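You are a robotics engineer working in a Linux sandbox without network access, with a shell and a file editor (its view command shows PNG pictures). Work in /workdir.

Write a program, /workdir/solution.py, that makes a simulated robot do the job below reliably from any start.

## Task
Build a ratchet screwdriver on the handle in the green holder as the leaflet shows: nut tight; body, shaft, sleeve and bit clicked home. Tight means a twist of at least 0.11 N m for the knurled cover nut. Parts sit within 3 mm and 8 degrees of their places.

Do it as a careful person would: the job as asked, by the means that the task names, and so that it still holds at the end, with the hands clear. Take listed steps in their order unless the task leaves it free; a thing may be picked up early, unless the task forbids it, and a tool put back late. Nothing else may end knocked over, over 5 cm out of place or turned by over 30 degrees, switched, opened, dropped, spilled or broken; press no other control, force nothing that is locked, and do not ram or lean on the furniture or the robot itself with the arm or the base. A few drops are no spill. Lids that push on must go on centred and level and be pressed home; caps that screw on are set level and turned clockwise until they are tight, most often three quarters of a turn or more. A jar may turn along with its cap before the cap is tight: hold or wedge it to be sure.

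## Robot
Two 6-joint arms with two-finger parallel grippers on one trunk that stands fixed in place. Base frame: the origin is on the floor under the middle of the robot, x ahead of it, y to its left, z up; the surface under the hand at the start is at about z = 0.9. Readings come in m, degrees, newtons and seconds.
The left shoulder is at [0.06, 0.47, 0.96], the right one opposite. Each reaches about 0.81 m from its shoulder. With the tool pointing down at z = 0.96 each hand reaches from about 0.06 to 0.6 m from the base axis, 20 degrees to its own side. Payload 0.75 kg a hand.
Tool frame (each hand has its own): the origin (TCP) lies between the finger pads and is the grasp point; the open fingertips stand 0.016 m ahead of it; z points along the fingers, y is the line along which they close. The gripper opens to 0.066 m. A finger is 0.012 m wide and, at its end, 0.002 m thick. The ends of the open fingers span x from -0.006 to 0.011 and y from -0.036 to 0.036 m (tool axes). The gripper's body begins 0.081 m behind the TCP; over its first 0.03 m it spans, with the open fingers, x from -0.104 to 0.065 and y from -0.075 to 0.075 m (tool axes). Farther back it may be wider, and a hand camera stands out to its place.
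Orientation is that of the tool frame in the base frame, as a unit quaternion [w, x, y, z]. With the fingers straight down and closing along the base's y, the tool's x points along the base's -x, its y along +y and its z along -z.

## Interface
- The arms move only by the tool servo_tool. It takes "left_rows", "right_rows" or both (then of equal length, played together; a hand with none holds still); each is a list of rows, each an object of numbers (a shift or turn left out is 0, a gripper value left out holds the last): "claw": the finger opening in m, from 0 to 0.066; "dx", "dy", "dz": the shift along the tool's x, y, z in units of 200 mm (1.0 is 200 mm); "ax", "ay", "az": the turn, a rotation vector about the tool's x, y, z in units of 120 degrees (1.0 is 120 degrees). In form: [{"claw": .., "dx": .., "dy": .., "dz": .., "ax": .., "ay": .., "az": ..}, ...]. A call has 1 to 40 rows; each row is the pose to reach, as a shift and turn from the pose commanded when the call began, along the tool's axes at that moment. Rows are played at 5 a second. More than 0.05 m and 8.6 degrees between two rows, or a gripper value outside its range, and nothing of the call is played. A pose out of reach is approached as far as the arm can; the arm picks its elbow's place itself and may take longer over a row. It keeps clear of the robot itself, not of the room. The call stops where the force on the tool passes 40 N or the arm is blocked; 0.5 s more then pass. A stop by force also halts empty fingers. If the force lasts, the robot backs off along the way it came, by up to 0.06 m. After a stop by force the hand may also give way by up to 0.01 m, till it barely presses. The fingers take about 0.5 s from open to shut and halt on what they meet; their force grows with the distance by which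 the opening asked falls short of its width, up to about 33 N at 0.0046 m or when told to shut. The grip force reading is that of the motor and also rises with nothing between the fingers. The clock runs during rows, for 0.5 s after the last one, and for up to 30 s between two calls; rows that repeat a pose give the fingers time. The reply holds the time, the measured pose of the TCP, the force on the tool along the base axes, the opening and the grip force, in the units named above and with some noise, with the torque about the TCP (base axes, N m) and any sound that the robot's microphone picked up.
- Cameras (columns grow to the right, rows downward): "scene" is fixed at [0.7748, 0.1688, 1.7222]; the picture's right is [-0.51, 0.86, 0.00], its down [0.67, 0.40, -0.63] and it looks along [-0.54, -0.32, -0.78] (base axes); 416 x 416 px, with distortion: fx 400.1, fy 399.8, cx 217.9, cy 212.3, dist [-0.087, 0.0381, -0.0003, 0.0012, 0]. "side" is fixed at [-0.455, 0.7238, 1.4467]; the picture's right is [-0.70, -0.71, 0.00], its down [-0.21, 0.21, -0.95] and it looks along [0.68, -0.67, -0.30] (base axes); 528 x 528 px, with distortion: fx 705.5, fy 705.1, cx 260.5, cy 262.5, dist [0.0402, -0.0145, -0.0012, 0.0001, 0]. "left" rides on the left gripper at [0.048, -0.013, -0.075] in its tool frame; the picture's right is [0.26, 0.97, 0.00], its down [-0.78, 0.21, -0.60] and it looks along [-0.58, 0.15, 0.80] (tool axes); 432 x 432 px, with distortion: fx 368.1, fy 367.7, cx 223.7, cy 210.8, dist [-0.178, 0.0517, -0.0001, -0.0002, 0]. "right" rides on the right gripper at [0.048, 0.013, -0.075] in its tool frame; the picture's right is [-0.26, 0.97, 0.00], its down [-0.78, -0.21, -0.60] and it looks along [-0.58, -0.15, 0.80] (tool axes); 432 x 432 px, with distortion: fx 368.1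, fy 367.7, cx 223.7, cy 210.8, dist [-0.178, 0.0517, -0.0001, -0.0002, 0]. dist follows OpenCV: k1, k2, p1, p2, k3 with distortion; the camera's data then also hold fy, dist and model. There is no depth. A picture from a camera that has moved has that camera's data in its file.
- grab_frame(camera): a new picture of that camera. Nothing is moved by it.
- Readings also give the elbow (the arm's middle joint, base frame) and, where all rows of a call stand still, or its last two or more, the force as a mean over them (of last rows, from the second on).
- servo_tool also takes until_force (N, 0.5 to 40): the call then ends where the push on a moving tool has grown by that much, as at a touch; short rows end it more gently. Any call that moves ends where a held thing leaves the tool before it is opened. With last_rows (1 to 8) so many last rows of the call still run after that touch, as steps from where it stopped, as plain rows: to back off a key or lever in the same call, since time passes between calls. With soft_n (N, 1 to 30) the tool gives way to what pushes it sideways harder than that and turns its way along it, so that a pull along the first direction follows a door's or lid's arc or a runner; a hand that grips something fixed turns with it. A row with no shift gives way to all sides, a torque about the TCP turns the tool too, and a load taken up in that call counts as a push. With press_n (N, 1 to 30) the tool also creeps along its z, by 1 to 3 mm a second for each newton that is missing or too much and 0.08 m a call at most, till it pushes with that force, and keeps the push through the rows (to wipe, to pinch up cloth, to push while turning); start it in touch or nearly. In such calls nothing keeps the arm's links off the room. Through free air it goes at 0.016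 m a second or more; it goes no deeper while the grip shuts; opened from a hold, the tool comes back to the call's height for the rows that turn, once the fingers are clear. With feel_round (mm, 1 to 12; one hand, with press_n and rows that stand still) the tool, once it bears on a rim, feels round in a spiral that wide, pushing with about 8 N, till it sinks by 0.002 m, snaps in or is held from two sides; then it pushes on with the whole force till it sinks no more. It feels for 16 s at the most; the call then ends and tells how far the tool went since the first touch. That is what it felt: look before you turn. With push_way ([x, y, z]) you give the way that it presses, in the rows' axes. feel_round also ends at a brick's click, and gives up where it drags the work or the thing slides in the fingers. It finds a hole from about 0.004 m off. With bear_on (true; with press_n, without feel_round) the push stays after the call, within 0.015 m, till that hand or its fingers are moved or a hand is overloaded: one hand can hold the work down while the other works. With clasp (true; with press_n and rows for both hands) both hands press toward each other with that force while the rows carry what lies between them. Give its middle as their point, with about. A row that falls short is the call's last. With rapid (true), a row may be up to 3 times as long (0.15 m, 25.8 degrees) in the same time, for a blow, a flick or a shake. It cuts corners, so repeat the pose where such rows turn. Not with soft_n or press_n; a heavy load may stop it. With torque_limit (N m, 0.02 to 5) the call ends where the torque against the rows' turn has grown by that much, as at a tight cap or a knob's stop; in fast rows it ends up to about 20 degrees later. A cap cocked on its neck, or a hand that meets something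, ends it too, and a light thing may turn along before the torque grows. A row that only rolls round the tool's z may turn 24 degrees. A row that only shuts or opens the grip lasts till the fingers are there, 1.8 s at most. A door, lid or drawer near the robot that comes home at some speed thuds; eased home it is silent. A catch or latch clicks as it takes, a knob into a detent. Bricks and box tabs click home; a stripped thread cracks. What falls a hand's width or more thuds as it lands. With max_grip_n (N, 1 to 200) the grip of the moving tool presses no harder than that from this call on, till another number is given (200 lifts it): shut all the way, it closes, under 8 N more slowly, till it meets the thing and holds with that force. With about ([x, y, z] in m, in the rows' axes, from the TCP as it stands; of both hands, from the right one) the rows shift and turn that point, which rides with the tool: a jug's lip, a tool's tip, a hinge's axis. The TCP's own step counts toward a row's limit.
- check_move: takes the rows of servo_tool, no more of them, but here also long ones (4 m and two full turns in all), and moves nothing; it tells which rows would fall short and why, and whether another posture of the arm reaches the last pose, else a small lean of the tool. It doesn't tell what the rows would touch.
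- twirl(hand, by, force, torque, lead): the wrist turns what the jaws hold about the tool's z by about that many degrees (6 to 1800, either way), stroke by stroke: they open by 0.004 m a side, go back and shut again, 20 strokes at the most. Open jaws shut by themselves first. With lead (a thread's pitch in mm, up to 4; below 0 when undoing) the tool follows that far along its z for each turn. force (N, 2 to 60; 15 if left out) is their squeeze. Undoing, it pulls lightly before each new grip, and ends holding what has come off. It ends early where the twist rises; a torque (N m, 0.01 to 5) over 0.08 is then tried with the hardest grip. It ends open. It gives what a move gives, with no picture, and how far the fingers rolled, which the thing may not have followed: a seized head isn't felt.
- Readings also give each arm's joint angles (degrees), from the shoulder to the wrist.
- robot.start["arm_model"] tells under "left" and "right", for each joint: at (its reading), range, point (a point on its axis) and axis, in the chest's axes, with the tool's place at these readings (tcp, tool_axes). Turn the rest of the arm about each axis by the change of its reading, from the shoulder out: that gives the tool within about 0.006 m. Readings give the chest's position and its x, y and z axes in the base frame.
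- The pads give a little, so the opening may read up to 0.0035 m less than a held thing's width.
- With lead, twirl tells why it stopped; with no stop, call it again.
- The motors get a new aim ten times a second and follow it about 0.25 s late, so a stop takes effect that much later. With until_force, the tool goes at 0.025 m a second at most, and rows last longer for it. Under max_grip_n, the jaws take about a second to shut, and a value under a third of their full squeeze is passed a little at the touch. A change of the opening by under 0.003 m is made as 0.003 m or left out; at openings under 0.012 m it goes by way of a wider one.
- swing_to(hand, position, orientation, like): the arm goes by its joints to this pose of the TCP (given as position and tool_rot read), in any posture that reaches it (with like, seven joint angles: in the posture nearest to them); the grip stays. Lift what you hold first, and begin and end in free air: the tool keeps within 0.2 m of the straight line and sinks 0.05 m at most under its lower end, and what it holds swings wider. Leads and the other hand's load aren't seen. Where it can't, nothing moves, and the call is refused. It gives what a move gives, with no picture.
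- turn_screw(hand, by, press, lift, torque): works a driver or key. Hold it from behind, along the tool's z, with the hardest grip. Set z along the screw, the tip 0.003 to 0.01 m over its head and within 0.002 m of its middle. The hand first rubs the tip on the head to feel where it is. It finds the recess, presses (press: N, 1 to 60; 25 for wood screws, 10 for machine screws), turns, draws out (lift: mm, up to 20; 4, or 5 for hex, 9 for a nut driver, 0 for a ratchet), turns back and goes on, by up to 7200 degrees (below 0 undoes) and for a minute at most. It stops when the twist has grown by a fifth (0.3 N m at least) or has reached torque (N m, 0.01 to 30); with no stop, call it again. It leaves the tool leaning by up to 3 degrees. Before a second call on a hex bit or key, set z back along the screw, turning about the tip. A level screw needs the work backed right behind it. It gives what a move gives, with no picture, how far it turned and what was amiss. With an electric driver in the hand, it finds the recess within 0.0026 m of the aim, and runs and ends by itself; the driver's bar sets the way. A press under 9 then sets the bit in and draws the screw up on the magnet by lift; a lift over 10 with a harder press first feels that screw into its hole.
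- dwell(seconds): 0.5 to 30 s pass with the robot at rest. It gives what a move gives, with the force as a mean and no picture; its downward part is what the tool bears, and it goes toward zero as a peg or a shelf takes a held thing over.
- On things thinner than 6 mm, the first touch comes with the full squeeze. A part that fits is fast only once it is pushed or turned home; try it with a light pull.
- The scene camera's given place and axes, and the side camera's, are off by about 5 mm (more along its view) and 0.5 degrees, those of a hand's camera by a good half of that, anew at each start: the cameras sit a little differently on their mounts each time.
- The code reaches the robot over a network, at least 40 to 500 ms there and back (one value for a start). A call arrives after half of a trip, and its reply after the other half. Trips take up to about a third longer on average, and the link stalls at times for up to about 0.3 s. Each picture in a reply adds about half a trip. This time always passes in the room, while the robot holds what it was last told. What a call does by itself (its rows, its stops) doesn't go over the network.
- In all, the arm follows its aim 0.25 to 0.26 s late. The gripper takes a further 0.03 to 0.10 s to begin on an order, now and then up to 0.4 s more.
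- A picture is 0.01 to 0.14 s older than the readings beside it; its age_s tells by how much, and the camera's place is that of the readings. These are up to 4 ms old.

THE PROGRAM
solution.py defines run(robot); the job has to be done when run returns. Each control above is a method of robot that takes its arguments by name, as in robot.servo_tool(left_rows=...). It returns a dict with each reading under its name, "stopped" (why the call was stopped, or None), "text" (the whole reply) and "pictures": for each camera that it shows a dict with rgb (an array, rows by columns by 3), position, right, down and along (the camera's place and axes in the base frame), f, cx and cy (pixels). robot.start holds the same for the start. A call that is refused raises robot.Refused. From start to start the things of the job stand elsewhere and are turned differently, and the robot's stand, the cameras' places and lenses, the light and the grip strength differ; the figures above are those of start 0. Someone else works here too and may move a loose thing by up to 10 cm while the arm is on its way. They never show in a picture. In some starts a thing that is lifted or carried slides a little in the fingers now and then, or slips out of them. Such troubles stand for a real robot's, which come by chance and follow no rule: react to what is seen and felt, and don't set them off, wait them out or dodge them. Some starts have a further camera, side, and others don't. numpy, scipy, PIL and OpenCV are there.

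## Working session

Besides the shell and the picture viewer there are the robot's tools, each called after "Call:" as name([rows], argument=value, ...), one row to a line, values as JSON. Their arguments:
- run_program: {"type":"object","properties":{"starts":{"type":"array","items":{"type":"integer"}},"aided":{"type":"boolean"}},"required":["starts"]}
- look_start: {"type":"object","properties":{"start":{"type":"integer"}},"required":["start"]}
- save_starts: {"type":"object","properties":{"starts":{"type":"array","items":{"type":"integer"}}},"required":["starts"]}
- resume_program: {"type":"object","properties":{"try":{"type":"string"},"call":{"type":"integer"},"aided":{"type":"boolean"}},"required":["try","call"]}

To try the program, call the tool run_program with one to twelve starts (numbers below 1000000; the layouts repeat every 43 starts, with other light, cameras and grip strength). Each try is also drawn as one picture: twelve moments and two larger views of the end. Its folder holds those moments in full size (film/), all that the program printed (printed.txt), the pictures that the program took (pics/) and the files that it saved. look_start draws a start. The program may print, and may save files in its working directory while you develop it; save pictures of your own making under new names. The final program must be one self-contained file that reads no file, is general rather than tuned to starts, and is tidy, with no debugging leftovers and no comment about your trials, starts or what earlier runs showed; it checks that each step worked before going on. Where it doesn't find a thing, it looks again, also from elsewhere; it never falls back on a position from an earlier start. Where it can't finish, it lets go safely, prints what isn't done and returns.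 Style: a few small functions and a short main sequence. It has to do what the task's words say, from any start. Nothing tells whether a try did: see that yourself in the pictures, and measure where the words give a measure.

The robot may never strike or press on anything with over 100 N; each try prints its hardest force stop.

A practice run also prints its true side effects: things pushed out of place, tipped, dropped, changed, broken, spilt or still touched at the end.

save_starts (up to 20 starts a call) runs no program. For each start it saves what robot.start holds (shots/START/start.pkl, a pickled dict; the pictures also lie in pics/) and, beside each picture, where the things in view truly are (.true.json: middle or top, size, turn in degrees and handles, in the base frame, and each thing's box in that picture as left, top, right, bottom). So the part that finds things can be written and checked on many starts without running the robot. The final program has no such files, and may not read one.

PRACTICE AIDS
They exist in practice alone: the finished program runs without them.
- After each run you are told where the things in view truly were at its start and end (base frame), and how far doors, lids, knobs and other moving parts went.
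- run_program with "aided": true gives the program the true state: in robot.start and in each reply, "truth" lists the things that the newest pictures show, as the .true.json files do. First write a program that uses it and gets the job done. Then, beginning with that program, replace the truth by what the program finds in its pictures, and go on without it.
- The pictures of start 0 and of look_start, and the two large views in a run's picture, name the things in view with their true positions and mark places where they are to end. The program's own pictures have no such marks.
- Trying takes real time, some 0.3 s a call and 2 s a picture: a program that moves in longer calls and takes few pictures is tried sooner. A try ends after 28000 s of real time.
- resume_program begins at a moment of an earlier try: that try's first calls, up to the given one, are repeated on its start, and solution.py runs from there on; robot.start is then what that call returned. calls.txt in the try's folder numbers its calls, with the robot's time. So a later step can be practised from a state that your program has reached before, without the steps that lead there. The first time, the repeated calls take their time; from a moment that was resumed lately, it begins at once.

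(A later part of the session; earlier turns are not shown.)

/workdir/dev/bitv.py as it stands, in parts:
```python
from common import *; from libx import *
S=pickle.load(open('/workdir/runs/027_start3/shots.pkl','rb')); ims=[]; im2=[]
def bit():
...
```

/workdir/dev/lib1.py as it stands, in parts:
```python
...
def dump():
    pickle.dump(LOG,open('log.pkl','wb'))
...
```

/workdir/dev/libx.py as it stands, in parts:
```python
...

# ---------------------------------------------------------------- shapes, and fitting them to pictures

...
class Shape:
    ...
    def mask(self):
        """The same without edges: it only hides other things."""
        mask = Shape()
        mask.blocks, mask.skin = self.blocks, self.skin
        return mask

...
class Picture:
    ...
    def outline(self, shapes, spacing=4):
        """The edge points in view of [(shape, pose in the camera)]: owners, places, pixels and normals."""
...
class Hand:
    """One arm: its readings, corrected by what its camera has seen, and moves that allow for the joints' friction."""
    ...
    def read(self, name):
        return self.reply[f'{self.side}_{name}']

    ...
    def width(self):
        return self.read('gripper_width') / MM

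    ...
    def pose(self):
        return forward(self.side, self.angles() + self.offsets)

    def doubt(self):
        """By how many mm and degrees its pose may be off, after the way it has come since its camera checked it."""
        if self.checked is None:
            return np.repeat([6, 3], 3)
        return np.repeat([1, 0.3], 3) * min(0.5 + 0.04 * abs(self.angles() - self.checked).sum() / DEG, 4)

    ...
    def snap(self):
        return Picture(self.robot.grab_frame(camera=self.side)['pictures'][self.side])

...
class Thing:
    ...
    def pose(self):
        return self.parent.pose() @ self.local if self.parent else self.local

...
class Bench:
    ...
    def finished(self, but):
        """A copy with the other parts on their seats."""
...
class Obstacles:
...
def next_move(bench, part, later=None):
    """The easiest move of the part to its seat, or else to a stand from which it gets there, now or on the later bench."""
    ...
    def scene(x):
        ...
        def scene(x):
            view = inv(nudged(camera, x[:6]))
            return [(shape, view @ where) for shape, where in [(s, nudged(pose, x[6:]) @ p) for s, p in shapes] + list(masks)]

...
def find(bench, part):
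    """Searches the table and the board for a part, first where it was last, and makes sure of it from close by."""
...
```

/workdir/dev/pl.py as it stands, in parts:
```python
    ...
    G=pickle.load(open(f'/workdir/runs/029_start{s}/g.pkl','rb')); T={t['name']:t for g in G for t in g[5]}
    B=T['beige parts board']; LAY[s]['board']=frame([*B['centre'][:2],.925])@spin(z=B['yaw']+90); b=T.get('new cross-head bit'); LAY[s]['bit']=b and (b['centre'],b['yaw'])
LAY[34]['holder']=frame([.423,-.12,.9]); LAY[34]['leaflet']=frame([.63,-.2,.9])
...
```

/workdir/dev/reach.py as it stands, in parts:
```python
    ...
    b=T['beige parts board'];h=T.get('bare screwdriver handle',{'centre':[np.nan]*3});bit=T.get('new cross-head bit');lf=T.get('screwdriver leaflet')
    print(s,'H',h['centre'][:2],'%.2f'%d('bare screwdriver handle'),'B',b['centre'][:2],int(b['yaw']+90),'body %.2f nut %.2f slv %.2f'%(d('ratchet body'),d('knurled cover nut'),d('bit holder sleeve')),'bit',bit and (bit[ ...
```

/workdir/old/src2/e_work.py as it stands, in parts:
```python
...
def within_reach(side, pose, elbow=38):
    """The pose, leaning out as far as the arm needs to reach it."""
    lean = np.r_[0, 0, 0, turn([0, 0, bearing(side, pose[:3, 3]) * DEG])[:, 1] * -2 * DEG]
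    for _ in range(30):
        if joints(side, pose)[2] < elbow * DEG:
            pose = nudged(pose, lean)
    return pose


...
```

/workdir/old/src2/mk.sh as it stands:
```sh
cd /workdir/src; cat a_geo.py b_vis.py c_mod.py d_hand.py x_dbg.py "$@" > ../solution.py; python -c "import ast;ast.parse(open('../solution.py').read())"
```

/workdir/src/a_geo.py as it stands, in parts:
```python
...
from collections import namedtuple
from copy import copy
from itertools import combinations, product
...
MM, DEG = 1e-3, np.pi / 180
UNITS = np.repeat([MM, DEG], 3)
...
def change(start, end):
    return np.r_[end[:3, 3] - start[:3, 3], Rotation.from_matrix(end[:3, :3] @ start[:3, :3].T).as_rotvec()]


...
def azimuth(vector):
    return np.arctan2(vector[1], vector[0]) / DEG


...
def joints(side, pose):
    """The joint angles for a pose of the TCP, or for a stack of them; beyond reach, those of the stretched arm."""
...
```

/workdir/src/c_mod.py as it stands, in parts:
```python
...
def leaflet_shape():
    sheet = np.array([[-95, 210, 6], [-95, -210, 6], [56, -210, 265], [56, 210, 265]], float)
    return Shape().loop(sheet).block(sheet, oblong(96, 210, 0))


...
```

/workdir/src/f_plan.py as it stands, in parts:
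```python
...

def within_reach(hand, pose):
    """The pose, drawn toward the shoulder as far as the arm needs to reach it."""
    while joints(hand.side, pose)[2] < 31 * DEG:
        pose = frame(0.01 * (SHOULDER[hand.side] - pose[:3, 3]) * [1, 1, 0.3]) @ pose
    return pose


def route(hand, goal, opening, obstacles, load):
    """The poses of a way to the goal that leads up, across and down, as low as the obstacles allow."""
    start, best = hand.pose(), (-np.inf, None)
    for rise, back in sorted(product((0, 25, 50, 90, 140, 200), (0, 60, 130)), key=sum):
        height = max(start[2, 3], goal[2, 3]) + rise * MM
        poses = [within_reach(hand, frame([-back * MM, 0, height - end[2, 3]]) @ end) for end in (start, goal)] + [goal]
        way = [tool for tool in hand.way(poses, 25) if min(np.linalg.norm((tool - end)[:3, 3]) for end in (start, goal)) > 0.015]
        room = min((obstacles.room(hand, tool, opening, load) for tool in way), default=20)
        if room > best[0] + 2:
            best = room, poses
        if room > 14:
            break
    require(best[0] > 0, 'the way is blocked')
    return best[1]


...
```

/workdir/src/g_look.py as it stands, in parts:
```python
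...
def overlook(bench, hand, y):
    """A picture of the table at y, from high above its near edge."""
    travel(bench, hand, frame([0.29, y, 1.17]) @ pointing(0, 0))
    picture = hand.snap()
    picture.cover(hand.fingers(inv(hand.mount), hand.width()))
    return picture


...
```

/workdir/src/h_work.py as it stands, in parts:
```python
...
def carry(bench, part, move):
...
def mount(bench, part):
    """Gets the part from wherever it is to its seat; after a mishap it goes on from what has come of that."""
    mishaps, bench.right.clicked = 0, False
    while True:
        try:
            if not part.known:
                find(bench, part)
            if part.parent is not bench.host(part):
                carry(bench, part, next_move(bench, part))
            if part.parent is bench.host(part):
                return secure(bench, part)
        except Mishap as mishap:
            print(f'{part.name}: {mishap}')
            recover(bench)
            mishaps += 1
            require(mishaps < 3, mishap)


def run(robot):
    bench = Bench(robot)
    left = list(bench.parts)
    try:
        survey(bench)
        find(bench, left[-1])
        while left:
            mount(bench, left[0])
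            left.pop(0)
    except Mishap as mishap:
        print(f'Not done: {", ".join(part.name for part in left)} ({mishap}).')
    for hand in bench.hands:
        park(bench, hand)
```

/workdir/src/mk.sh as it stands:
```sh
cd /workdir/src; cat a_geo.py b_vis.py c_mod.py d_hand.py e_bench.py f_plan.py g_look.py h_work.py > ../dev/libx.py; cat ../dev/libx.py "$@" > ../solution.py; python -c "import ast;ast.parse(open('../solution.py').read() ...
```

```bash
cd /workdir/src
cat > x_dbg.py <<'E'


import pickle, os, time, traceback
LOGF = open('log.txt', 'w')
np.set_printoptions(suppress=True, linewidth=200)
D = dict(n=0, calls=0, last=None, fits=[], t0=time.time(), rep=None)
def log(*a): print(*a, file=LOGF, flush=True)
_print = print
def print(*a, **k):
    _print(*a, **k)
    if not k: log('!!', *a, 'call', D['calls'])
def fmt(v): return '[' + ' '.join(f'{a:.1f}' for a in np.asarray(v) / UNITS[:len(v)]) + ']'
def draw(pic, shapes, name, scale=2):
    im = cv2.resize((255 * (pic.rgb[..., ::-1] / 255.) ** .75).astype(np.uint8), None, fx=scale, fy=scale, interpolation=cv2.INTER_CUBIC)
    if shapes:
        for p in pic.outline(shapes, 3)[2]: cv2.circle(im, tuple(np.round(((p + .5) * scale - .5) * 16).astype(int)), 11, (0, 0, 255), -1, cv2.LINE_AA, 4)
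    cv2.imwrite(name + '.jpg', im, [1, 85])
WORD = {'body': 'ratchet body', 'nut': 'cover nut', 'bit': 'head bit', 'handle': 'bare', 'holder': 'bare'}
def tru(name):
    w = WORD.get(name, name.split()[0])
    return ' | '.join(f"{t['centre'][:2]} y{t['yaw']:.0f} t{t['tilt']} z{t['foot_top_z'][0]}" for t in (D['last'] or {}).get('truth', []) if w in t['name'] and 'socket' not in t['name'])
class Counted:
    def __init__(s, r): s.r = r; s.start = r.start; s.Refused = r.Refused
    def __getattr__(s, k):
        def f(**a):
            D['calls'] += 1; r = getattr(s.r, k)(**a)
            if k == 'grab_frame': D['last'] = r
            else:
                D['rep'] = r
                extra = [l for l in r['text'].split('\n') if l and not l.startswith(('left', 'right', 'chest', 'clock'))]
                if extra or r['stopped']: log('     <', D['calls'], r['stopped'] or '', *[e[:150] for e in extra])
            return r
        return f
def force(h): return f"F{list(h.read('wrist_force'))} w{h.width():.1f}"
def wrap(name):
    def deco(g):
        f = globals()[name]; globals()[name] = lambda *a, **k: g(f, *a, **k)
    return deco
@wrap('fit')
def _(f, picture, scene, spread):
    r = f(picture, scene, spread); D['fits'].append((picture, scene(r[1]), r)); return r
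@wrap('look')
def _(f, bench, hand, anchor, loose={}, picture=None):
    D['fits'] = []; old = hand.pose(); olds = {t: t.pose() for t in loose}; locs = {t: t.local for t in loose}; d = hand.doubt()[0]
    m = f(bench, hand, anchor, loose, picture); D['n'] += 1
    pic, shapes, r = max(D['fits'], key=lambda e: e[2][0]); who = next(iter(loose), anchor)
    draw(pic, shapes, f"{D['n']:03d}{who.name.replace(' ', '')}")
    D.setdefault('shots', []).append((D['n'], hand.side, D['last']['pictures'].get(hand.side), old, hand.mount, hand.width()))
    log('   look', D['n'], hand.side[0], 'd%.1f' % d, fmt(change(old, hand.pose())), '/'.join('%.2f' % e[2][0] for e in D['fits']), f'{anchor.name}:{m.get(anchor, -1):.2f}' * (anchor is not who),
        f'{who.name}:{m.get(who, -1):.2f}', *[fmt(change(locs[t], t.local)) for t in loose], 'T', tru(who.name))
    return m
@wrap('sight')
def _(f, picture, camera, *a):
    D['fits'] = []; t0 = time.time(); s, pose = f(picture, camera, *a); D['n'] += 1
    if D['fits']: pic, shapes, r = max(D['fits'], key=lambda e: e[2][0]); draw(pic, shapes, f"{D['n']:03d}sight")
    log('   sight', D['n'], *['%.2f' % e[2][0] for e in D['fits']], pose is not None and (pose[:3, 3].round(3).tolist(), round(pose[2, 2], 1), round(azimuth(pose[:, 0 if pose[2, 2] > .7 else 2]))), '%.0fs' % (time.time() - t0))
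    return s, pose
@wrap('next_move')
def _(f, bench, part, later=None):
    t0 = time.time(); m = f(bench, part, later); q = lambda p: (joints(m.hand.side, p @ m.grasp) / DEG).round().astype(int).tolist()
    lean = lambda t: round(np.arccos(-t[2, 2]) / DEG * np.sign(-t[2, 0]))
    log(' plan', part.name, m.hand.side, 'cost %.0f' % m.cost, 'lean', lean(part.pose() @ m.grasp), lean(m.target @ m.grasp), 'w%.0f' % m.width, 'to', getattr(m.place.parent, 'name', 'table'), m.target[:3, 3].round(3).tolist(), q(part.pose()), q(m.target), '%.0fs' % (time.time() - t0))
    return m
@wrap('pick')
def _(f, bench, part, move):
    f(bench, part, move); log('  picked', force(move.hand))
@wrap('release')
def _(f, hand, part, parent, target):
    log('  release', fmt(change(target, part.pose())), force(hand)); f(hand, part, parent, target)
@wrap('stroke')
def _(f, hand, tools):
    r = f(hand, tools); log('  stroke', np.round(r, 2), force(hand)); return r
@wrap('find')
def _(f, bench, part):
    log(' find', part.name); f(bench, part); log(' found', part.pose()[:3, 3].round(3), 'T', tru(part.name))
@wrap('mount')
def _(f, bench, part):
    state = [{k: v for k, v in h.__dict__.items() if k != 'robot'} for h in bench.hands], [(getattr(t.parent, 'name', None), t.local, t.known) for t in bench.things], D['calls'], D['n']
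    for h in state[0]: h['reply'] = {k: v for k, v in h['reply'].items() if k != 'pictures'}
    pickle.dump(state, open(f"state_{part.name.replace(' ', '')}.pkl", 'wb'))
    log('MOUNT', part.name, 'call', D['calls'], 'clock', D['rep']['clock'], 'real %.0f' % (time.time() - D['t0'])); f(bench, part)
    log('DONE', part.name)
for _name in ('enter', 'sink', 'press'):
    def _w(f, name):
        def g(self, a, b):
            c = D['calls']; f(self, a, b)
            log('    ', name, fmt(change(a @ b, self.pose() @ b)) if name != 'press' else b, force(self), D['calls'] - c)
        return g
    setattr(Hand, _name, _w(getattr(Hand, _name), _name))
def resumed(robot, path):
    H, T, D['calls'], D['n'] = pickle.load(open(path, 'rb')); Hand.mount_error = lambda s: np.zeros(6)
    bench = Bench(robot); by = {t.name: t for t in bench.things}; D['rep'] = H[0]['reply']
    for h, d in zip(bench.hands, H): h.__dict__.update(d)
    for t, (p, l, k) in zip(bench.things, T): t.parent, t.local, t.known = by.get(p), l, k
    bench.leaflet.shape = bench.leaflet.shape.mask()
    return bench
@wrap('run')
def _(f, robot):
    try: f(Counted(robot))
    except Exception: log(traceback.format_exc()); raise
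    finally: pickle.dump(D.get('shots'), open('shots.pkl', 'wb')); log('END calls', D['calls'], 'real %.0f' % (time.time() - D['t0']))
E
python - <<'E'
s=open('h_work.py').read()
s=s.replace('''def run(robot):''','''def fetch_early(bench, part):
    """Finds the loose part, and moves it now if the finished screwdriver would be in the way of taking it."""
    find(bench, part)
    later = bench.finished(but=part)
    with suppress(Mishap):
        if next_move(later, part).cost < 120:
            return
    with suppress(Mishap):
        move = next_move(bench, part, later)
        if not move.place.mouth:
            carry(bench, part, move)


def run(robot):''')
s=s.replace("        find(bench, left[-1])\n","        fetch_early(bench, left[-1])\n")
open('h_work.py','w').write(s)
s=open('a_geo.py').read()
s=s.replace("from copy","from contextlib import suppress\nfrom copy")
open('a_geo.py','w').write(s)
E
sh mk.sh x_dbg.py
```

```text
(no output)
```

Call:
run_program(starts=[4,7], aided=true)

```text
start 4: the program ran to its end; ended at 46 s after 14 calls; force stops 0; side effects: none; picture: runs/030_start4/film.png
truly, at the start (base frame, m): small bronze bush middle [0.333, 0.174, 0.931], turned -81.0 degrees; steel pawl middle [0.341, 0.13, 0.929], turned -81.0 degrees; steel pawl middle [0.348, 0.085, 0.929], turned -81.0 degrees; ratchet gear middle [0.404, 0.115, 0.932], turned -81.0 degrees; fluted selector collar middle [0.42, 0.018, 0.932], turned -81.0 degrees; rod magnet middle [0.355, 0.041, 0.928], turned -81.0 degrees; ratchet body middle [0.394, 0.174, 0.927], turned -81.0 degrees; knurled cover nut middle [0.429, -0.039, 0.934], turned -81.0 degrees; screwdriver shaft middle [0.412, 0.065, 0.95], turned -81.0 degrees; bit holder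 sleeve middle [0.363, -0.004, 0.94], turned -81.0 degrees; new cross-head bit middle [0.322, -0.124, 0.903], turned 84.0 degrees; deep nineteen millimetre socket middle [0.374, -0.631, 0.938], turned -99.0 degrees; beige parts board middle [0.381, 0.07, 0.912], turned -81.0 degrees; deep twenty-four millimetre socket middle [0.449, -0.631, 0.938], turned -79.0 degrees; short twelve millimetre socket middle [0.313, -0.689, 0.919], turned -96.0 degrees; bare screwdriver handle middle [0.373, -0.22, 0.962], turned -90.0 degrees
truly, at the end (base frame, m): small bronze bush middle [0.333, 0.174, 0.931], turned -81.0 degrees; steel pawl middle [0.341, 0.13, 0.929], turned -81.0 degrees; steel pawl middle [0.348, 0.085, 0.929], turned -81.0 degrees; ratchet gear middle [0.404, 0.115, 0.932], turned -81.0 degrees; fluted selector collar middle [0.42, 0.018, 0.932], turned -81.0 degrees; rod magnet middle [0.355, 0.041, 0.928], turned -81.0 degrees; ratchet body middle [0.394, 0.174, 0.927], turned -81.0 degrees; knurled cover nut middle [0.429, -0.039, 0.934], turned -81.0 degrees; screwdriver shaft middle [0.412, 0.065, 0.95], turned -81.0 degrees; bit holder sleeve middle [0.363, -0.004, 0.94], turned -81.0 degrees; new cross-head bit middle [0.322, -0.124, 0.903], turned 84.0 degrees; deep nineteen millimetre socket middle [0.374, -0.631, 0.938], turned -99.0 degrees; bare screwdriver handle middle [0.373, -0.22, 0.962], turned -90.0 degrees; deep twenty-four millimetre socket middle [0.449, -0.631, 0.938], turned -79.0 degrees; short twelve millimetre socket middle [0.313, -0.689, 0.919], turned -96.0 degrees; short twenty-two millimetre socket middle [0.385, -0.688, 0.919], turned -98.0 degrees
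Not done: body, bush, pawl 1, pawl 2, gear, collar, nut, shaft, magnet, sleeve, bit (the arm has not got there).

start 7: the program crashed; ended at 22 s after 7 calls; force stops 0; side effects: none; picture: runs/030_start7/film.png
truly, at the start (base frame, m): small bronze bush middle [0.431, 0.185, 0.931], turned -94.0 degrees; steel pawl middle [0.428, 0.141, 0.929], turned -94.0 degrees; steel pawl middle [0.425, 0.096, 0.929], turned -94.0 degrees; ratchet gear middle [0.486, 0.111, 0.932], turned -94.0 degrees; fluted selector collar middle [0.479, 0.014, 0.932], turned -94.0 degrees; rod magnet middle [0.421, 0.051, 0.928], turned -94.0 degrees; ratchet body middle [0.49, 0.171, 0.927], turned -94.0 degrees; knurled cover nut middle [0.475, -0.044, 0.934], turned -94.0 degrees; screwdriver shaft middle [0.482, 0.061, 0.95], turned -94.0 degrees; bit holder sleeve middle [0.418, 0.006, 0.94], turned -94.0 degrees; new cross-head bit middle [0.322, -0.066, 0.903], turned 0.0 degrees; bare screwdriver handle middle [0.423, -0.22, 0.962], turned -90.0 degrees; beige parts board middle [0.453, 0.074, 0.912], turned -94.0 degrees; screwdriver leaflet middle [0.636, -0.298, 1.033], turned -90.0 degrees
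truly, at the end (base frame, m): small bronze bush middle [0.431, 0.185, 0.931], turned -94.0 degrees; steel pawl middle [0.428, 0.141, 0.929], turned -94.0 degrees; steel pawl middle [0.425, 0.096, 0.929], turned -94.0 degrees; ratchet gear middle [0.486, 0.111, 0.932], turned -94.0 degrees; fluted selector collar middle [0.479, 0.014, 0.932], turned -94.0 degrees; rod magnet middle [0.421, 0.051, 0.928], turned -94.0 degrees; ratchet body middle [0.49, 0.171, 0.927], turned -94.0 degrees; knurled cover nut middle [0.475, -0.044, 0.934], turned -94.0 degrees; screwdriver shaft middle [0.482, 0.061, 0.95], turned -94.0 degrees; bit holder sleeve middle [0.418, 0.006, 0.94], turned -94.0 degrees; new cross-head bit middle [0.322, -0.066, 0.903], turned 0.0 degrees; bare screwdriver handle middle [0.423, -0.22, 0.962], turned -90.0 degrees; beige parts board middle [0.453, 0.074, 0.912], turned -94.0 degrees
Not done: body, bush, pawl 1, pawl 2, gear, collar, nut, shaft, magnet, sleeve, bit (the arm has not got there).
Traceback (most recent call last):
  File "solution.py", line 1323, in <lambda>
    f = globals()[name]; globals()[name] = lambda *a, **k: g(f, *a, **k)
                                                           ~^^^^^^^^^^^^
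  File "solution.py", line 1385, in _
    try: f(Counted(robot))
         ~^^^^^^^^^^^^^^^^
  File "solution.py", line 1286, in run
    park(bench, hand)
    ~~~~^^^^^^^^^^^^^
  File "solution.py", line 916, in park
    fly(bench, hand, hand.rest, None)
    ~~~^^^^^^^^^^^^^^^^^^^^^^^^^^^^^^
  File "solution.py", line 912, in fly
    hand.move(*poses, opening=opening)
    ~~~~~~~~~^^^^^^^^^^^^^^^^^^^^^^^^^
  File "solution.py", line 573, in move
    self.drive(joints(self.side, self.way(poses, step)) - self.offsets, opening, learn)
    ~~~~~~~~~~^^^^^^^^^^^^^^^^^^^^^^^^^^^^^^^^^^^^^^^^^^^^^^^^^^^^^^^^^^^^^^^^^^^^^^^^^
  File "solution.py", line 556, in drive
    require(abs(self.angles() - goals[-1]).max() < 6 * DEG, 'the arm has not got there')
    ~~~~~~~^^^^^^^^^^^^^^^^^^^^^^^^^^^^^^^^^^^^^^^^^^^^^^^^^^^^^^^^^^^^^^^^^^^^^^^^^^^^^
  File "solution.py", line 26, in require
    raise Mishap(trouble)
<run_path>.Mishap: the arm has not got there
```

```bash
cd /workdir/runs; ls -d 03*; head -70 030_start4/log.txt | cut -c1-210; tail -12 030_start7/log.txt | cut -c1-210
```

```text
030_start4
030_start7
   sight 1 0.71 0.58 0.60 0.23 0.24 0.26 ([0.37, -0.211, 0.9], np.float64(1.0), 0) 1s
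   look 2 r d6.0 [-1.4 4.0 -0.5 0.6 -0.9 1.7] 0.71  holder:0.71 [2.5 -7.1 0.0 0.0 0.0 -0.1] T [0.373, -0.22] y-90 t0 z0.908
   sight 3 0.85 0.86 0.41 0.65 0.85 0.64 ([0.58, -0.291, 0.9], np.float64(1.0), 1) 0s
   sight 4 0.70 0.70 0.69 0.69 0.27 0.66 ([0.375, 0.076, 0.925], np.float64(1.0), 10) 5s
   look 5 r d4.0 [1.4 -1.1 -0.4 -0.3 0.4 0.2] 0.66  board:0.90 [2.5 -3.4 0.0 0.0 0.0 0.0] T [0.381, 0.07] y-81 t0 z0.9
!! Not done: body, bush, pawl 1, pawl 2, gear, collar, nut, shaft, magnet, sleeve, bit (the arm has not got there). call 10
END calls 14 real 22
    ~~~~~~~~~^^^^^^^^^^^^^^^^^^^^^^^^^
  File "solution.py", line 573, in move
    self.drive(joints(self.side, self.way(poses, step)) - self.offsets, opening, learn)
    ~~~~~~~~~~^^^^^^^^^^^^^^^^^^^^^^^^^^^^^^^^^^^^^^^^^^^^^^^^^^^^^^^^^^^^^^^^^^^^^^^^^
  File "solution.py", line 556, in drive
    require(abs(self.angles() - goals[-1]).max() < 6 * DEG, 'the arm has not got there')
    ~~~~~~~^^^^^^^^^^^^^^^^^^^^^^^^^^^^^^^^^^^^^^^^^^^^^^^^^^^^^^^^^^^^^^^^^^^^^^^^^^^^^
  File "solution.py", line 26, in require
    raise Mishap(trouble)
<run_path>.Mishap: the arm has not got there

END calls 7 real 14
```

```bash
cd /workdir/runs; cut -c1-330 030_start7/calls.txt; cut -c1-250 030_start4/calls.txt | tail -8; cat 030_start7/log.txt | head -4 | cut -c1-200
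```

```text
1 3.5 s swing_to
2 5.4 s swing_to
3 5.7 s grab_frame
4 10.9 s servo_tool
5 11.2 s grab_frame
6 20.9 s servo_tool
7 22.0 s servo_tool
7 21.3 s grab_frame
8 28.7 s servo_tool
9 29.8 s swing_to
10 36.0 s servo_tool
11 38.0 s servo_tool
12 39.1 s swing_to
13 44.9 s servo_tool
14 45.9 s swing_to
   sight 1 0.74 0.57 0.60 0.28 0.52 0.27 ([0.418, -0.222, 0.9], np.float64(1.0), 0) 1s
   look 2 r d6.0 [-3.1 0.6 -0.3 3.8 1.9 1.6] 0.74  holder:0.75 [5.6 -1.0 0.0 0.0 0.0 -0.3] T [0.423, -0.22] y-90 t0 z0.908
   sight 3 0.53 0.85 0.84 0.81 0.61 0.82 ([0.632, -0.351, 0.9], np.float64(1.0), -1) 0s
   sight 4 0.71 0.71 0.71 0.70 0.70 0.69 ([0.454, 0.07, 0.925], np.float64(1.0), -5) 6s
```

View /workdir/runs/030_start7/film.png

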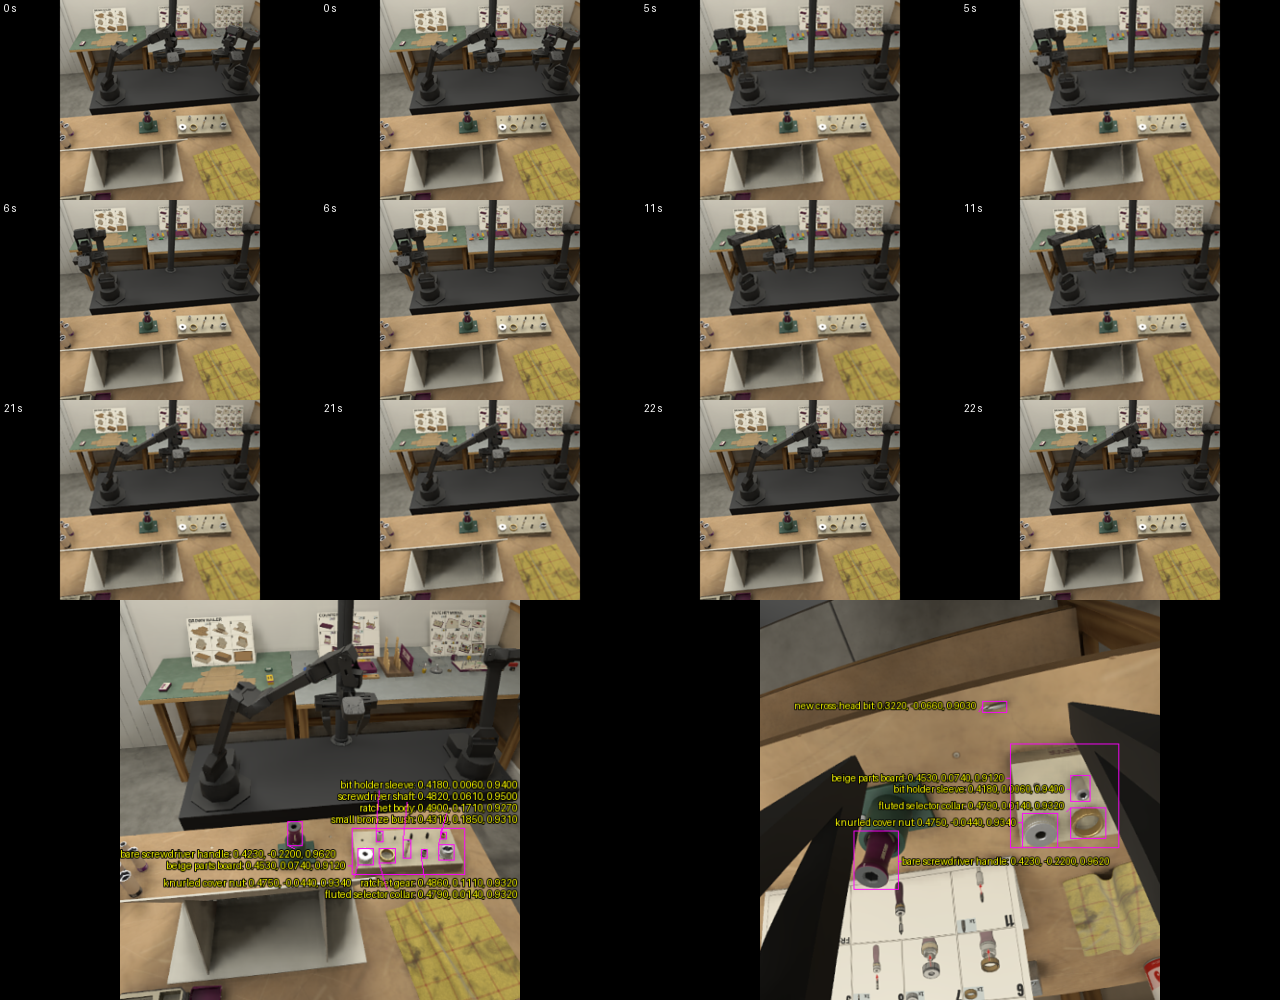

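View /workdir/runs/030_start7/003sight.jpg

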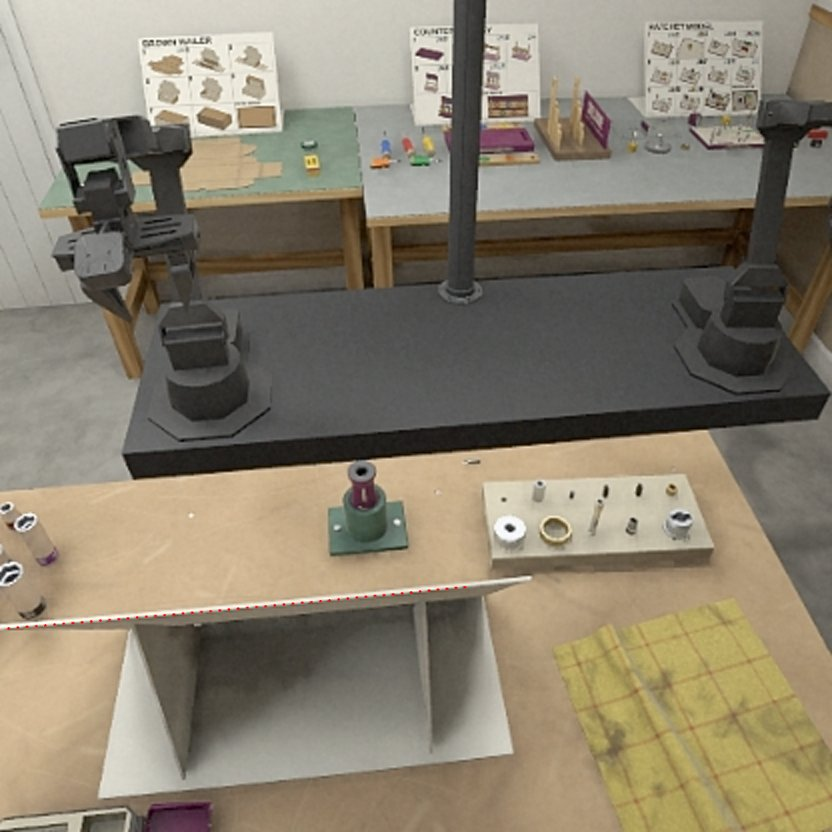

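```bash
cd /workdir/src
sed -i 's/return Shape().loop(sheet).block(sheet, oblong(96, 210, 0))/return Shape().loop(sheet).loop(oblong(96, 210, 2)).block(sheet, oblong(96, 210, 1))/' c_mod.py
sed -i 's/    travel(bench, hand, frame(\[0.29, y, 1.17\]) @ pointing(0, 0))/    travel(bench, hand, within_reach(hand, frame([0.3, y, 1.15]) @ pointing(0, 0), 45))/' g_look.py
python - <<'E'
s=open('f_plan.py').read()
s=s.replace("def within_reach(hand, pose):","def within_reach(hand, pose, elbow=31):").replace("[2] < 31 * DEG","[2] < elbow * DEG")
s=s.replace("for end in (start, goal)] + [goal]","for end in (start, goal)]\n        poses.append(within_reach(hand, goal, 25))")
open('f_plan.py','w').write(s)
E
sh mk.sh x_dbg.py; cd ../dev; python gs2.py l 1 2 5 6 9 10 14 17 19 24 25 37 | cut -c1-150
```

```text
1 | 0.75/200 [ 8. -4.] -0 1s | 0.59/124 [-8.  5.] 0 1s | 0.62/105 [-8.  3.] -1 1s 
2 | 0.80/162 [-4. 11.] 0 1s | 0.29/107 [-246.   64.] -2 1s | 0.53/91 [-143.  216.] 5 1s 
5 | 0.66/154 [-1.  1.] 0 1s | 0.71/100 [146. -29.] 3 1s | 0.73/160 [159.  36.] 2 1s 
6 | 0.71/182 [ 4. 12.] 0 1s | 0.47/132 [10. -3.] 2 1s | 0.33/108 [-243.  -15.] 2 1s 
9 | 0.87/124 [ 4. -6.] 0 1s | 0.68/126 [158.  16.] -2 1s | 0.58/88 [-18. -23.] -4 1s 
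10 | 0.88/199 [-7.  3.] -0 1s | 0.65/118 [ 11. -11.] -0 1s | 0.67/117 [ 8. 10.] -3 1s 
14 | 0.84/175 [8. 4.] 0 1s | 0.44/121 [-8. 11.] -4 1s | 0.55/104 [-17.   5.] -4 1s 
17 | 0.74/185 [1. 2.] 0 1s | 0.56/129 [135. -13.] 7 1s | 0.59/100 [31.  7.] 7 1s 
19 | 0.69/163 [ 9. 11.] 1 1s | 0.56/161 [183.  -1.] -3 1s | 0.36/72 [-169.  238.] 5 1s 
24 | 0.73/166 [-11.  -1.] 0 1s | 0.73/83 [104.  -5.] 1 1s | 0.73/124 [122.  60.] -1 1s 
25 | 0.75/171 [1. 4.] 0 1s | 0.45/103 [-2. -0.] 7 1s | 0.16/116 [-241.   41.] 4 1s 
37 | 0.67/167 [-9. -1.] -0 1s | 0.58/125 [ 34. -35.] 1 1s | 0.30/74 [-231.  127.] -3 1s 
```

Call:
run_program(starts=[4,7], aided=true)

```text
start 4: the program crashed; ended at 1605 s after 682 calls; force stops 0; side effects: rs leaflet is still touched; picture: runs/031_start4/film.png
truly, at the start (base frame, m): small bronze bush middle [0.333, 0.174, 0.931], turned -81.0 degrees; steel pawl middle [0.341, 0.13, 0.929], turned -81.0 degrees; steel pawl middle [0.348, 0.085, 0.929], turned -81.0 degrees; ratchet gear middle [0.404, 0.115, 0.932], turned -81.0 degrees; fluted selector collar middle [0.42, 0.018, 0.932], turned -81.0 degrees; rod magnet middle [0.355, 0.041, 0.928], turned -81.0 degrees; ratchet body middle [0.394, 0.174, 0.927], turned -81.0 degrees; knurled cover nut middle [0.429, -0.039, 0.934], turned -81.0 degrees; screwdriver shaft middle [0.412, 0.065, 0.95], turned -81.0 degrees; bit holder sleeve middle [0.363, -0.004, 0.94], turned -81.0 degrees; new cross-head bit middle [0.322, -0.124, 0.903], turned 84.0 degrees; deep nineteen millimetre socket middle [0.374, -0.631, 0.938], turned -99.0 degrees; beige parts board middle [0.381, 0.07, 0.912], turned -81.0 degrees; deep twenty-four millimetre socket middle [0.449, -0.631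, 0.938], turned -79.0 degrees; short twelve millimetre socket middle [0.313, -0.689, 0.919], turned -96.0 degrees; bare screwdriver handle middle [0.373, -0.22, 0.962], turned -90.0 degrees
truly, at the end (base frame, m): small bronze bush middle [0.373, -0.22, 1.025], turned -160.0 degrees; steel pawl middle [0.374, -0.21, 1.033], turned 88.0 degrees; steel pawl middle [0.373, -0.23, 1.033], turned 86.0 degrees; ratchet gear middle [0.373, -0.22, 1.038], turned -91.0 degrees; fluted selector collar middle [0.373, -0.22, 1.026], turned -94.0 degrees; ratchet body middle [0.373, -0.22, 1.017], turned -92.0 degrees; knurled cover nut middle [0.373, -0.22, 1.042], turned -94.0 degrees; screwdriver shaft middle [0.373, -0.22, 1.078], turned -92.0 degrees; bit holder sleeve middle [0.373, -0.22, 1.118], turned -91.0 degrees; new cross-head bit middle [0.322, -0.124, 0.903], turned 84.0 degrees; bare screwdriver handle middle [0.373, -0.22, 0.962], turned -92.0 degrees; screwdriver leaflet middle [0.598, -0.289, 1.033], turned -91.0 degrees; beige parts board middle [0.381, 0.07, 0.912], turned -81.0 degrees; front cover screw middle [0.822, -0.102, 0.941], turned -90.0 degrees; die-cast box middle [0.85, -0.15, 0.92], turned -90.0 degrees; box cover plate middle [0.85, -0.15, 0.941], turned -90.0 degrees
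truly, parts that move: purple case lid turns from 0 (shut) to 191 (open) degrees: 190.6 at the start, 190.6 to 190.6 on the way, 190.6 at the end
bit: the bit is not where it was
bit: the arm has not got there
Not done: bit (the arm has not got there).
Traceback (most recent call last):
  File "solution.py", line 1324, in <lambda>
    f = globals()[name]; globals()[name] = lambda *a, **k: g(f, *a, **k)
                                                           ~^^^^^^^^^^^^
  File "solution.py", line 1386, in _
    try: f(Counted(robot))
         ~^^^^^^^^^^^^^^^^
  File "solution.py", line 1287, in run
    park(bench, hand)
    ~~~~^^^^^^^^^^^^^
  File "solution.py", line 917, in park
    fly(bench, hand, hand.rest, None)
    ~~~^^^^^^^^^^^^^^^^^^^^^^^^^^^^^^
  File "solution.py", line 912, in fly
    poses = route(hand, goal, max(hand.width(), opening or 0), Obstacles(bench.known(but=load)), load)
  File "solution.py", line 878, in route
    require(best[0] > 0, 'the way is blocked')
    ~~~~~~~^^^^^^^^^^^^^^^^^^^^^^^^^^^^^^^^^^^
  File "solution.py", line 26, in require
    raise Mishap(trouble)
<run_path>.Mishap: the way is blocked

start 7: the program ran to its end; ended at 1779 s after 785 calls; force stops 0; side effects: none; picture: runs/031_start7/film.png
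truly, at the start (base frame, m): small bronze bush middle [0.431, 0.185, 0.931], turned -94.0 degrees; steel pawl middle [0.428, 0.141, 0.929], turned -94.0 degrees; steel pawl middle [0.425, 0.096, 0.929], turned -94.0 degrees; ratchet gear middle [0.486, 0.111, 0.932], turned -94.0 degrees; fluted selector collar middle [0.479, 0.014, 0.932], turned -94.0 degrees; rod magnet middle [0.421, 0.051, 0.928], turned -94.0 degrees; ratchet body middle [0.49, 0.171, 0.927], turned -94.0 degrees; knurled cover nut middle [0.475, -0.044, 0.934], turned -94.0 degrees; screwdriver shaft middle [0.482, 0.061, 0.95], turned -94.0 degrees; bit holder sleeve middle [0.418, 0.006, 0.94], turned -94.0 degrees; new cross-head bit middle [0.322, -0.066, 0.903], turned 0.0 degrees; bare screwdriver handle middle [0.423, -0.22, 0.962], turned -90.0 degrees; beige parts board middle [0.453, 0.074, 0.912], turned -94.0 degrees; screwdriver leaflet middle [0.636, -0.298, 1.033], turned -90.0 degrees
truly, at the end (base frame, m): small bronze bush middle [0.423, -0.22, 1.025], turned -150.0 degrees; steel pawl middle [0.423, -0.21, 1.033], turned 90.0 degrees; steel pawl middle [0.423, -0.23, 1.033], turned 90.0 degrees; ratchet gear middle [0.423, -0.219, 1.038], turned -92.0 degrees; fluted selector collar middle [0.423, -0.22, 1.026], turned -92.0 degrees; rod magnet middle [0.423, -0.219, 1.113], turned -125.0 degrees; ratchet body middle [0.423, -0.22, 1.017], turned -90.0 degrees; knurled cover nut middle [0.423, -0.22, 1.042], turned -122.0 degrees; screwdriver shaft middle [0.423, -0.219, 1.078], turned -92.0 degrees; bit holder sleeve middle [0.423, -0.219, 1.118], turned -98.0 degrees; new cross-head bit middle [0.42, -0.225, 1.146], turned -151.0 degrees; deep nineteen millimetre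 socket middle [0.424, -0.631, 0.938], turned -99.0 degrees; bare screwdriver handle middle [0.423, -0.22, 0.962], turned -90.0 degrees; short twelve millimetre socket middle [0.363, -0.689, 0.919], turned -96.0 degrees; deep twenty-four millimetre socket middle [0.499, -0.631, 0.938], turned -79.0 degrees; short twenty-two millimetre socket middle [0.435, -0.688, 0.919], turned -98.0 degrees
bit: the bit does not go in
bit: the bit is not where it was
bit: the arm has not got there
Not done: bit (the arm has not got there).
```

```bash
cd /workdir/runs; ls -d 03*; head -70 031_start4/log.txt | cut -c1-210; tail -12 031_start7/log.txt | cut -c1-210
```

```text
030_start4
030_start7
031_start4
031_start7
   sight 1 0.71 0.58 0.59 0.23 0.24 0.25 ([0.37, -0.211, 0.9], np.float64(1.0), 0) 1s
   look 2 r d6.0 [-1.3 4.0 -0.7 0.5 -0.7 1.6] 0.71  holder:0.71 [2.2 -7.1 0.0 0.0 0.0 -0.1] T [0.373, -0.22] y-90 t0 z0.908
   sight 3 0.88 0.89 0.59 0.63 0.88 0.81 ([0.58, -0.291, 0.9], np.float64(1.0), 1) 0s
   sight 4 0.70 0.70 0.69 0.69 0.27 0.66 ([0.375, 0.076, 0.925], np.float64(1.0), 10) 6s
   look 5 r d4.0 [1.6 1.0 0.4 -0.1 0.2 0.3] 0.68  board:0.91 [3.6 -3.7 0.0 0.0 0.0 -0.1] T [0.381, 0.07] y-81 t0 z0.9
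   look 6 l d6.0 [1.1 10.6 1.7 1.0 1.8 1.3] 0.73  board:0.95 T [0.381, 0.07] y-81 t0 z0.9
 find bit
   look 7 r d4.0 [-1.2 -1.1 -0.7 0.0 -0.0 0.0] 0.66  board:0.88 T [0.381, 0.07] y-81 t0 z0.9
   sight 8 0.25 0.39 0.37 0.26 0.26 0.36 ([0.582, 0.066, 0.903], np.float64(0.0), -160) 3s
   look 9 l d4.0 [0.0 0.0 0.0 0.0 0.0 0.0] 0.00/0.00  board:-1.00 T [0.381, 0.07] y-81 t0 z0.9
   sight 10 0.31 0.29 0.33 0.27 0.31 0.22 ([0.566, 0.039, 0.903], np.float64(0.0), 100) 1s
   look 11 l d4.0 [-0.4 -1.8 1.0 0.0 -0.0 0.0] 0.71  board:0.93 T [0.381, 0.07] y-81 t0 z0.9
   sight 12 0.29 0.43 0.46 0.39 0.46 0.39 ([0.563, 0.034, 0.903], np.float64(0.0), 2) 2s
   look 13 l d4.0 [0.0 0.0 0.0 0.0 0.0 0.0] 0.00/0.00  board:-1.00 T [0.381, 0.07] y-81 t0 z0.9
   sight 14 0.35 0.38 0.34 0.37 0.36 0.26 ([0.597, 0.033, 0.903], np.float64(0.0), 180) 1s
   look 15 r d3.9 [0.0 -0.2 -1.3 -0.1 0.3 -0.0] 0.71  board:-1.00 T [0.381, 0.07] y-81 t0 z0.9
   sight 16 0.30 0.22 0.26 0.18 0.27 0.22 ([0.563, -0.021, 0.903], np.float64(0.0), 9) 1s
   look 17 l d4.0 [-0.8 -3.2 -2.5 0.5 0.5 -0.4] 0.72  board:0.93 T [0.381, 0.07] y-81 t0 z0.9
   sight 18 0.37 0.27 0.38 0.31 0.26 0.36 ([0.251, -0.21, 0.903], np.float64(0.0), -180) 5s
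   look 19 r d4.0 [1.3 1.8 0.1 0.2 -0.3 0.4] 0.85  board:0.94 T [0.381, 0.07] y-81 t0 z0.9
   sight 20 0.49 0.53 0.49 0.54 0.44 0.31 ([0.232, -0.204, 0.903], np.float64(0.0), -180) 1s
 found [ 0.232 -0.204  0.903] T [0.322, -0.124] y84 t90 z0.9
 plan bit right cost 41 lean 10 -80 w8 to sleeve [0.372, -0.217, 1.12] [65, -5, 125, -11, 56, 70] [10, 15, 89, 75, 107, 73] 0s
MOUNT body call 35 clock 141.6 real 72
 plan body left cost 2 lean 10 10 w31 to table [0.287, 0.013, 0.9] [-41, 13, 95, -2, 63, 10] [-64, 26, 76, 1, 69, -4] 2s
   look 21 l d4.0 [0.4 0.4 0.4 -0.2 -0.1 -0.1] 0.69  body:0.65 [0.3 -0.1 -0.2 0.1 -0.4 0.0] T [0.394, 0.174] y-81 t0 z0.905
   look 22 l d0.8 [-0.5 0.1 -0.3 0.0 0.0 -0.0] 0.70  body:0.65 [0.1 -0.0 -0.0 -0.1 -0.1 -0.0] T [0.394, 0.174] y-81 t0 z0.905
   look 23 l d0.8 [0.1 -0.0 0.1 -0.1 -0.1 -0.0] 0.71  body:0.69 [0.0 0.1 -0.0 0.1 0.0 0.1] T [0.394, 0.174] y-81 t0 z0.905
  picked F[2.8, -3.7, -1.5] w29.8
   look 24 l d3.8 [-0.6 0.5 1.7 -0.1 -0.1 0.1] 0.75 board:0.93 body:0.73 [0.1 0.1 -0.3 0.0 -0.2 -0.1] T [0.288, 0.011] y-90 t0 z0.916
   look 25 l d0.6 [-0.1 -0.0 0.1 -0.0 0.0 0.0] 0.75 board:0.92 body:0.73 [-0.0 -0.0 0.0 0.1 -0.0 -0.0] T [0.288, 0.011] y-90 t0 z0.906
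  release [0.0 0.0 0.0 0.6 0.6 -0.2] F[-0.2, 0.4, 3.3] w29.8
 plan body right cost 3 lean 10 10 w31 to handle [0.372, -0.216, 0.995] [65, 31, 68, -1, 72, 5] [37, 3, 91, 4, 78, -24] 0s
   look 26 r d4.0 [0.2 -1.7 2.7 0.0 0.1 -0.3] 0.67  body:0.60 [-0.1 0.1 0.1 -0.2 -0.2 -0.2] T [0.287, 0.011] y-90 t0 z0.9
   look 27 r d0.8 [-0.1 -0.0 0.1 0.0 -0.1 0.0] 0.69  body:0.63 [-0.0 0.0 0.0 0.0 0.0 0.0] T [0.287, 0.011] y-90 t0 z0.9
   look 28 r d0.7 [-0.1 -0.0 0.0 -0.1 0.1 0.0] 0.70  body:0.67 [0.0 0.0 -0.0 -0.0 0.1 -0.1] T [0.287, 0.011] y-90 t0 z0.9
  picked F[1.6, 4.1, -0.6] w29.8
   look 29 r d4.0 [-1.9 1.1 -2.0 0.0 -0.3 -0.1] 0.69 handle:0.70 body:0.71 [0.2 0.3 0.3 -0.6 0.2 0.2] T [0.37, -0.218] y-90 t0 z1.031
   look 30 r d0.7 [-0.4 -0.2 0.2 0.1 -0.1 0.2] 0.68 handle:0.60 body:0.72 [-0.0 0.0 -0.0 -0.0 -0.0 -0.0] T [0.372, -0.221] y-90 t0 z1.021
     enter [0.6 0.3 -2.4 -0.6 0.8 0.1] F[0.6, -0.1, -1.8] w29.8 5
     sink [-0.8 -0.8 0.5 -0.1 -0.0 -0.2] F[0.5, -0.4, -1.7] w29.8 3
  release [-0.8 -0.8 2.5 -0.1 -0.0 -0.2] F[0.5, -0.4, -1.7] w29.8
   look 31 r d0.6 [-0.1 0.2 0.2 0.1 0.1 -0.0] 0.63  body:0.63 [0.1 0.2 0.6 0.0 -0.1 -0.1] T [0.373, -0.22] y-90 t0 z0.996
   look 32 r d1.6 [-0.2 -0.2 0.0 -0.1 -0.0 0.1] 0.63  body:0.58 [0.1 0.0 0.1 0.0 -0.3 0.0] T [0.373, -0.22] y-90 t0 z0.996
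   look 33 r d0.8 [0.1 -0.0 0.0 0.0 -0.1 0.1] 0.64  body:0.60 [-0.0 0.0 0.1 0.0 0.2 -0.0] T [0.373, -0.22] y-90 t0 z0.996
     enter [1.3 1.7 0.3 -0.6 -0.0 0.4] F[-2.9, -1.8, 2.6] w20.7 14
     < 113  heard: snap
     press 12 F[0.9, 1.9, 4.7] w20.7 2
   look 34 r d0.9 [-0.2 0.0 -0.5 0.0 -0.0 -0.1] 0.61  body:0.56 [-0.3 -0.0 -1.0 0.1 -0.7 -0.0] T [0.373, -0.22] y-90 t0 z0.995
DONE body
MOUNT bush call 117 clock 320.6 real 148
 plan bush left cost 2 lean 10 10 w14 to table [0.303, -0.018, 0.9] [-47, 5, 106, -1, 59, 4] [-64, 34, 66, 1, 69, -4] 1s
   look 35 l d3.8 [0.3 1.0 -1.8 -0.1 -0.1 -0.0] 0.74  bush:0.80 [-0.1 0.1 -0.1 0.3 -0.1 -0.0] T [0.333, 0.174] y-81 t0 z0.925
   look 36 l d0.7 [0.9 -0.3 0.2 -0.2 -0.1 0.1] 0.74  bush:0.81 [0.1 0.0 -0.0 0.1 -0.1 -0.0] T [0.333, 0.174] y-81 t0 z0.925
   look 37 l d0.7 [-0.9 0.0 -0.2 0.1 0.2 -0.1] 0.74  bush:0.79 [-0.1 0.1 -0.0 0.1 -0.1 -0.0] T [0.333, 0.174] y-81 t0 z0.925
  picked F[1.1, -1.8, -0.7] w13.3
   look 38 l d4.0 [-1.9 0.6 1.5 -0.2 -0.0 -0.1] 0.81 board:0.96 bush:0.84 [-0.6 0.0 0.5 0.1 -0.2 0.0] T [0.303, -0.022] y-90 t1 z0.915
   look 39 l d0.6 [-0.1 -0.2 0.1 -0.0 -0.0 0.0] 0.84 board:0.95 bush:0.86 [0.0 -0.0 0.0 0.0 0.2 -0.0] T [0.304, -0.021] y-90 t0 z0.905
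  release [0.0 0.0 -0.2 0.9 0.3 0.0] F[0.6, -1.1, 1.5] w13.3
 plan bush right cost 12 lean 10 10 w14 to body [0.372, -0.216, 1.019] [62, 27, 78, 0, 65, 2] [42, 4, 90, -7, 80, 43] 1s
   look 40 r d3.8 [2.6 0.8 0.8 -0.3 0.2 -0.1] 0.69  bush:0.59 [-0.3 -0.1 -0.0 -0.4 0.1 -0.0] T [0.304, -0.021] y-90 t0 z0.9
   look 41 r d0.8 [-0.4 -0.2 -0.1 0.1 0.1 0.0] 0.69  bush:0.60 [0.1 0.1 -0.0 -0.1 0.0 -0.0] T [0.304, -0.021] y-90 t0 z0.9
   look 42 r d0.6 [0.4 0.1 0.0 0.0 0.0 -0.0] 0.68  bush:0.57 [-0.2 -0.0 -0.0 -0.2 0.0 0.0] T [0.304, -0.021] y-90 t0 z0.9
  picked F[0.4, 0.2, -0.7] w13.3
   look 43 r d4.0 [-1.4 0.0 -1.2 -0.1 -0.2 0.2] 0.66 body:0.64 bush:0.71 [1.5 -0.1 -0.2 0.1 0.1 -0.3] T [0.37, -0.219] y-158 t0 z1.054
   look 44 r d0.6 [-0.1 -0.1 -0.2 -0.0 -0.1 -0.0] 0.66 body:0.63 bush:0.72 [0.2 -0.0 -0.2 0.0 0.4 -0.1] T [0.373, -0.22] y-159 t1 z1.046
     enter [-0.4 1.7 -4.4 0.2 0.9 0.1] F[2.3, 0.5, 0.4] w13.3 10
     sink [-0.4 1.7 -0.4 0.2 0.9 0.1] F[2.3, 0.5, 0.4] w13.3 0
  release [-0.4 1.7 15.6 0.2 0.9 0.1] F[2.3, 0.5, 0.4] w13.3
   look 45 r d0.7 [0.1 0.1 0.1 0.0 -0.0 -0.0] 0.67  bush:0.74 [0.1 0.3 -0.4 -0.3 0.2 0.0] T [0.373, -0.22] y-159 t0 z1.019
     sink [-0.4 1.0 5.4 1.6 -0.2 -0.1] F[-2.9, -1.2, 5.8] w5.8 3
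   look 126 r d0.5 [0.0 0.0 0.0 0.0 -0.0 -0.0] 0.83 sleeve:-1.00 bit:0.74 [0.1 -0.0 0.0 -0.1 -0.1 0.0] T [0.422, -0.223] y-151 t1 z1.138
     enter [2.7 1.5 1.3 1.6 0.4 -0.2] F[1.0, -0.4, 4.3] w5.8 12
     sink [-1.4 0.9 5.5 1.6 -0.7 0.0] F[5.3, 0.1, 9.8] w5.8 3
!! bit: the bit does not go in call 772
 plan bit right cost 34 lean 26 25 w6 to sleeve [0.423, -0.222, 1.12] [28, 4, 64, 13, 89, -27] [29, 2, 75, 12, 81, -29] 0s
   look 127 r d4.0 [-0.9 -3.2 0.8 0.2 0.0 -0.4] 0.62/0.62  bit:0.15 [0.0 0.9 0.2 1.0 0.0 -0.3] T [0.42, -0.225] y-151 t0 z1.133
!! bit: the bit is not where it was call 776
 find bit
!! bit: the arm has not got there call 779
!! Not done: bit (the arm has not got there). call 781
END calls 785 real 931
```

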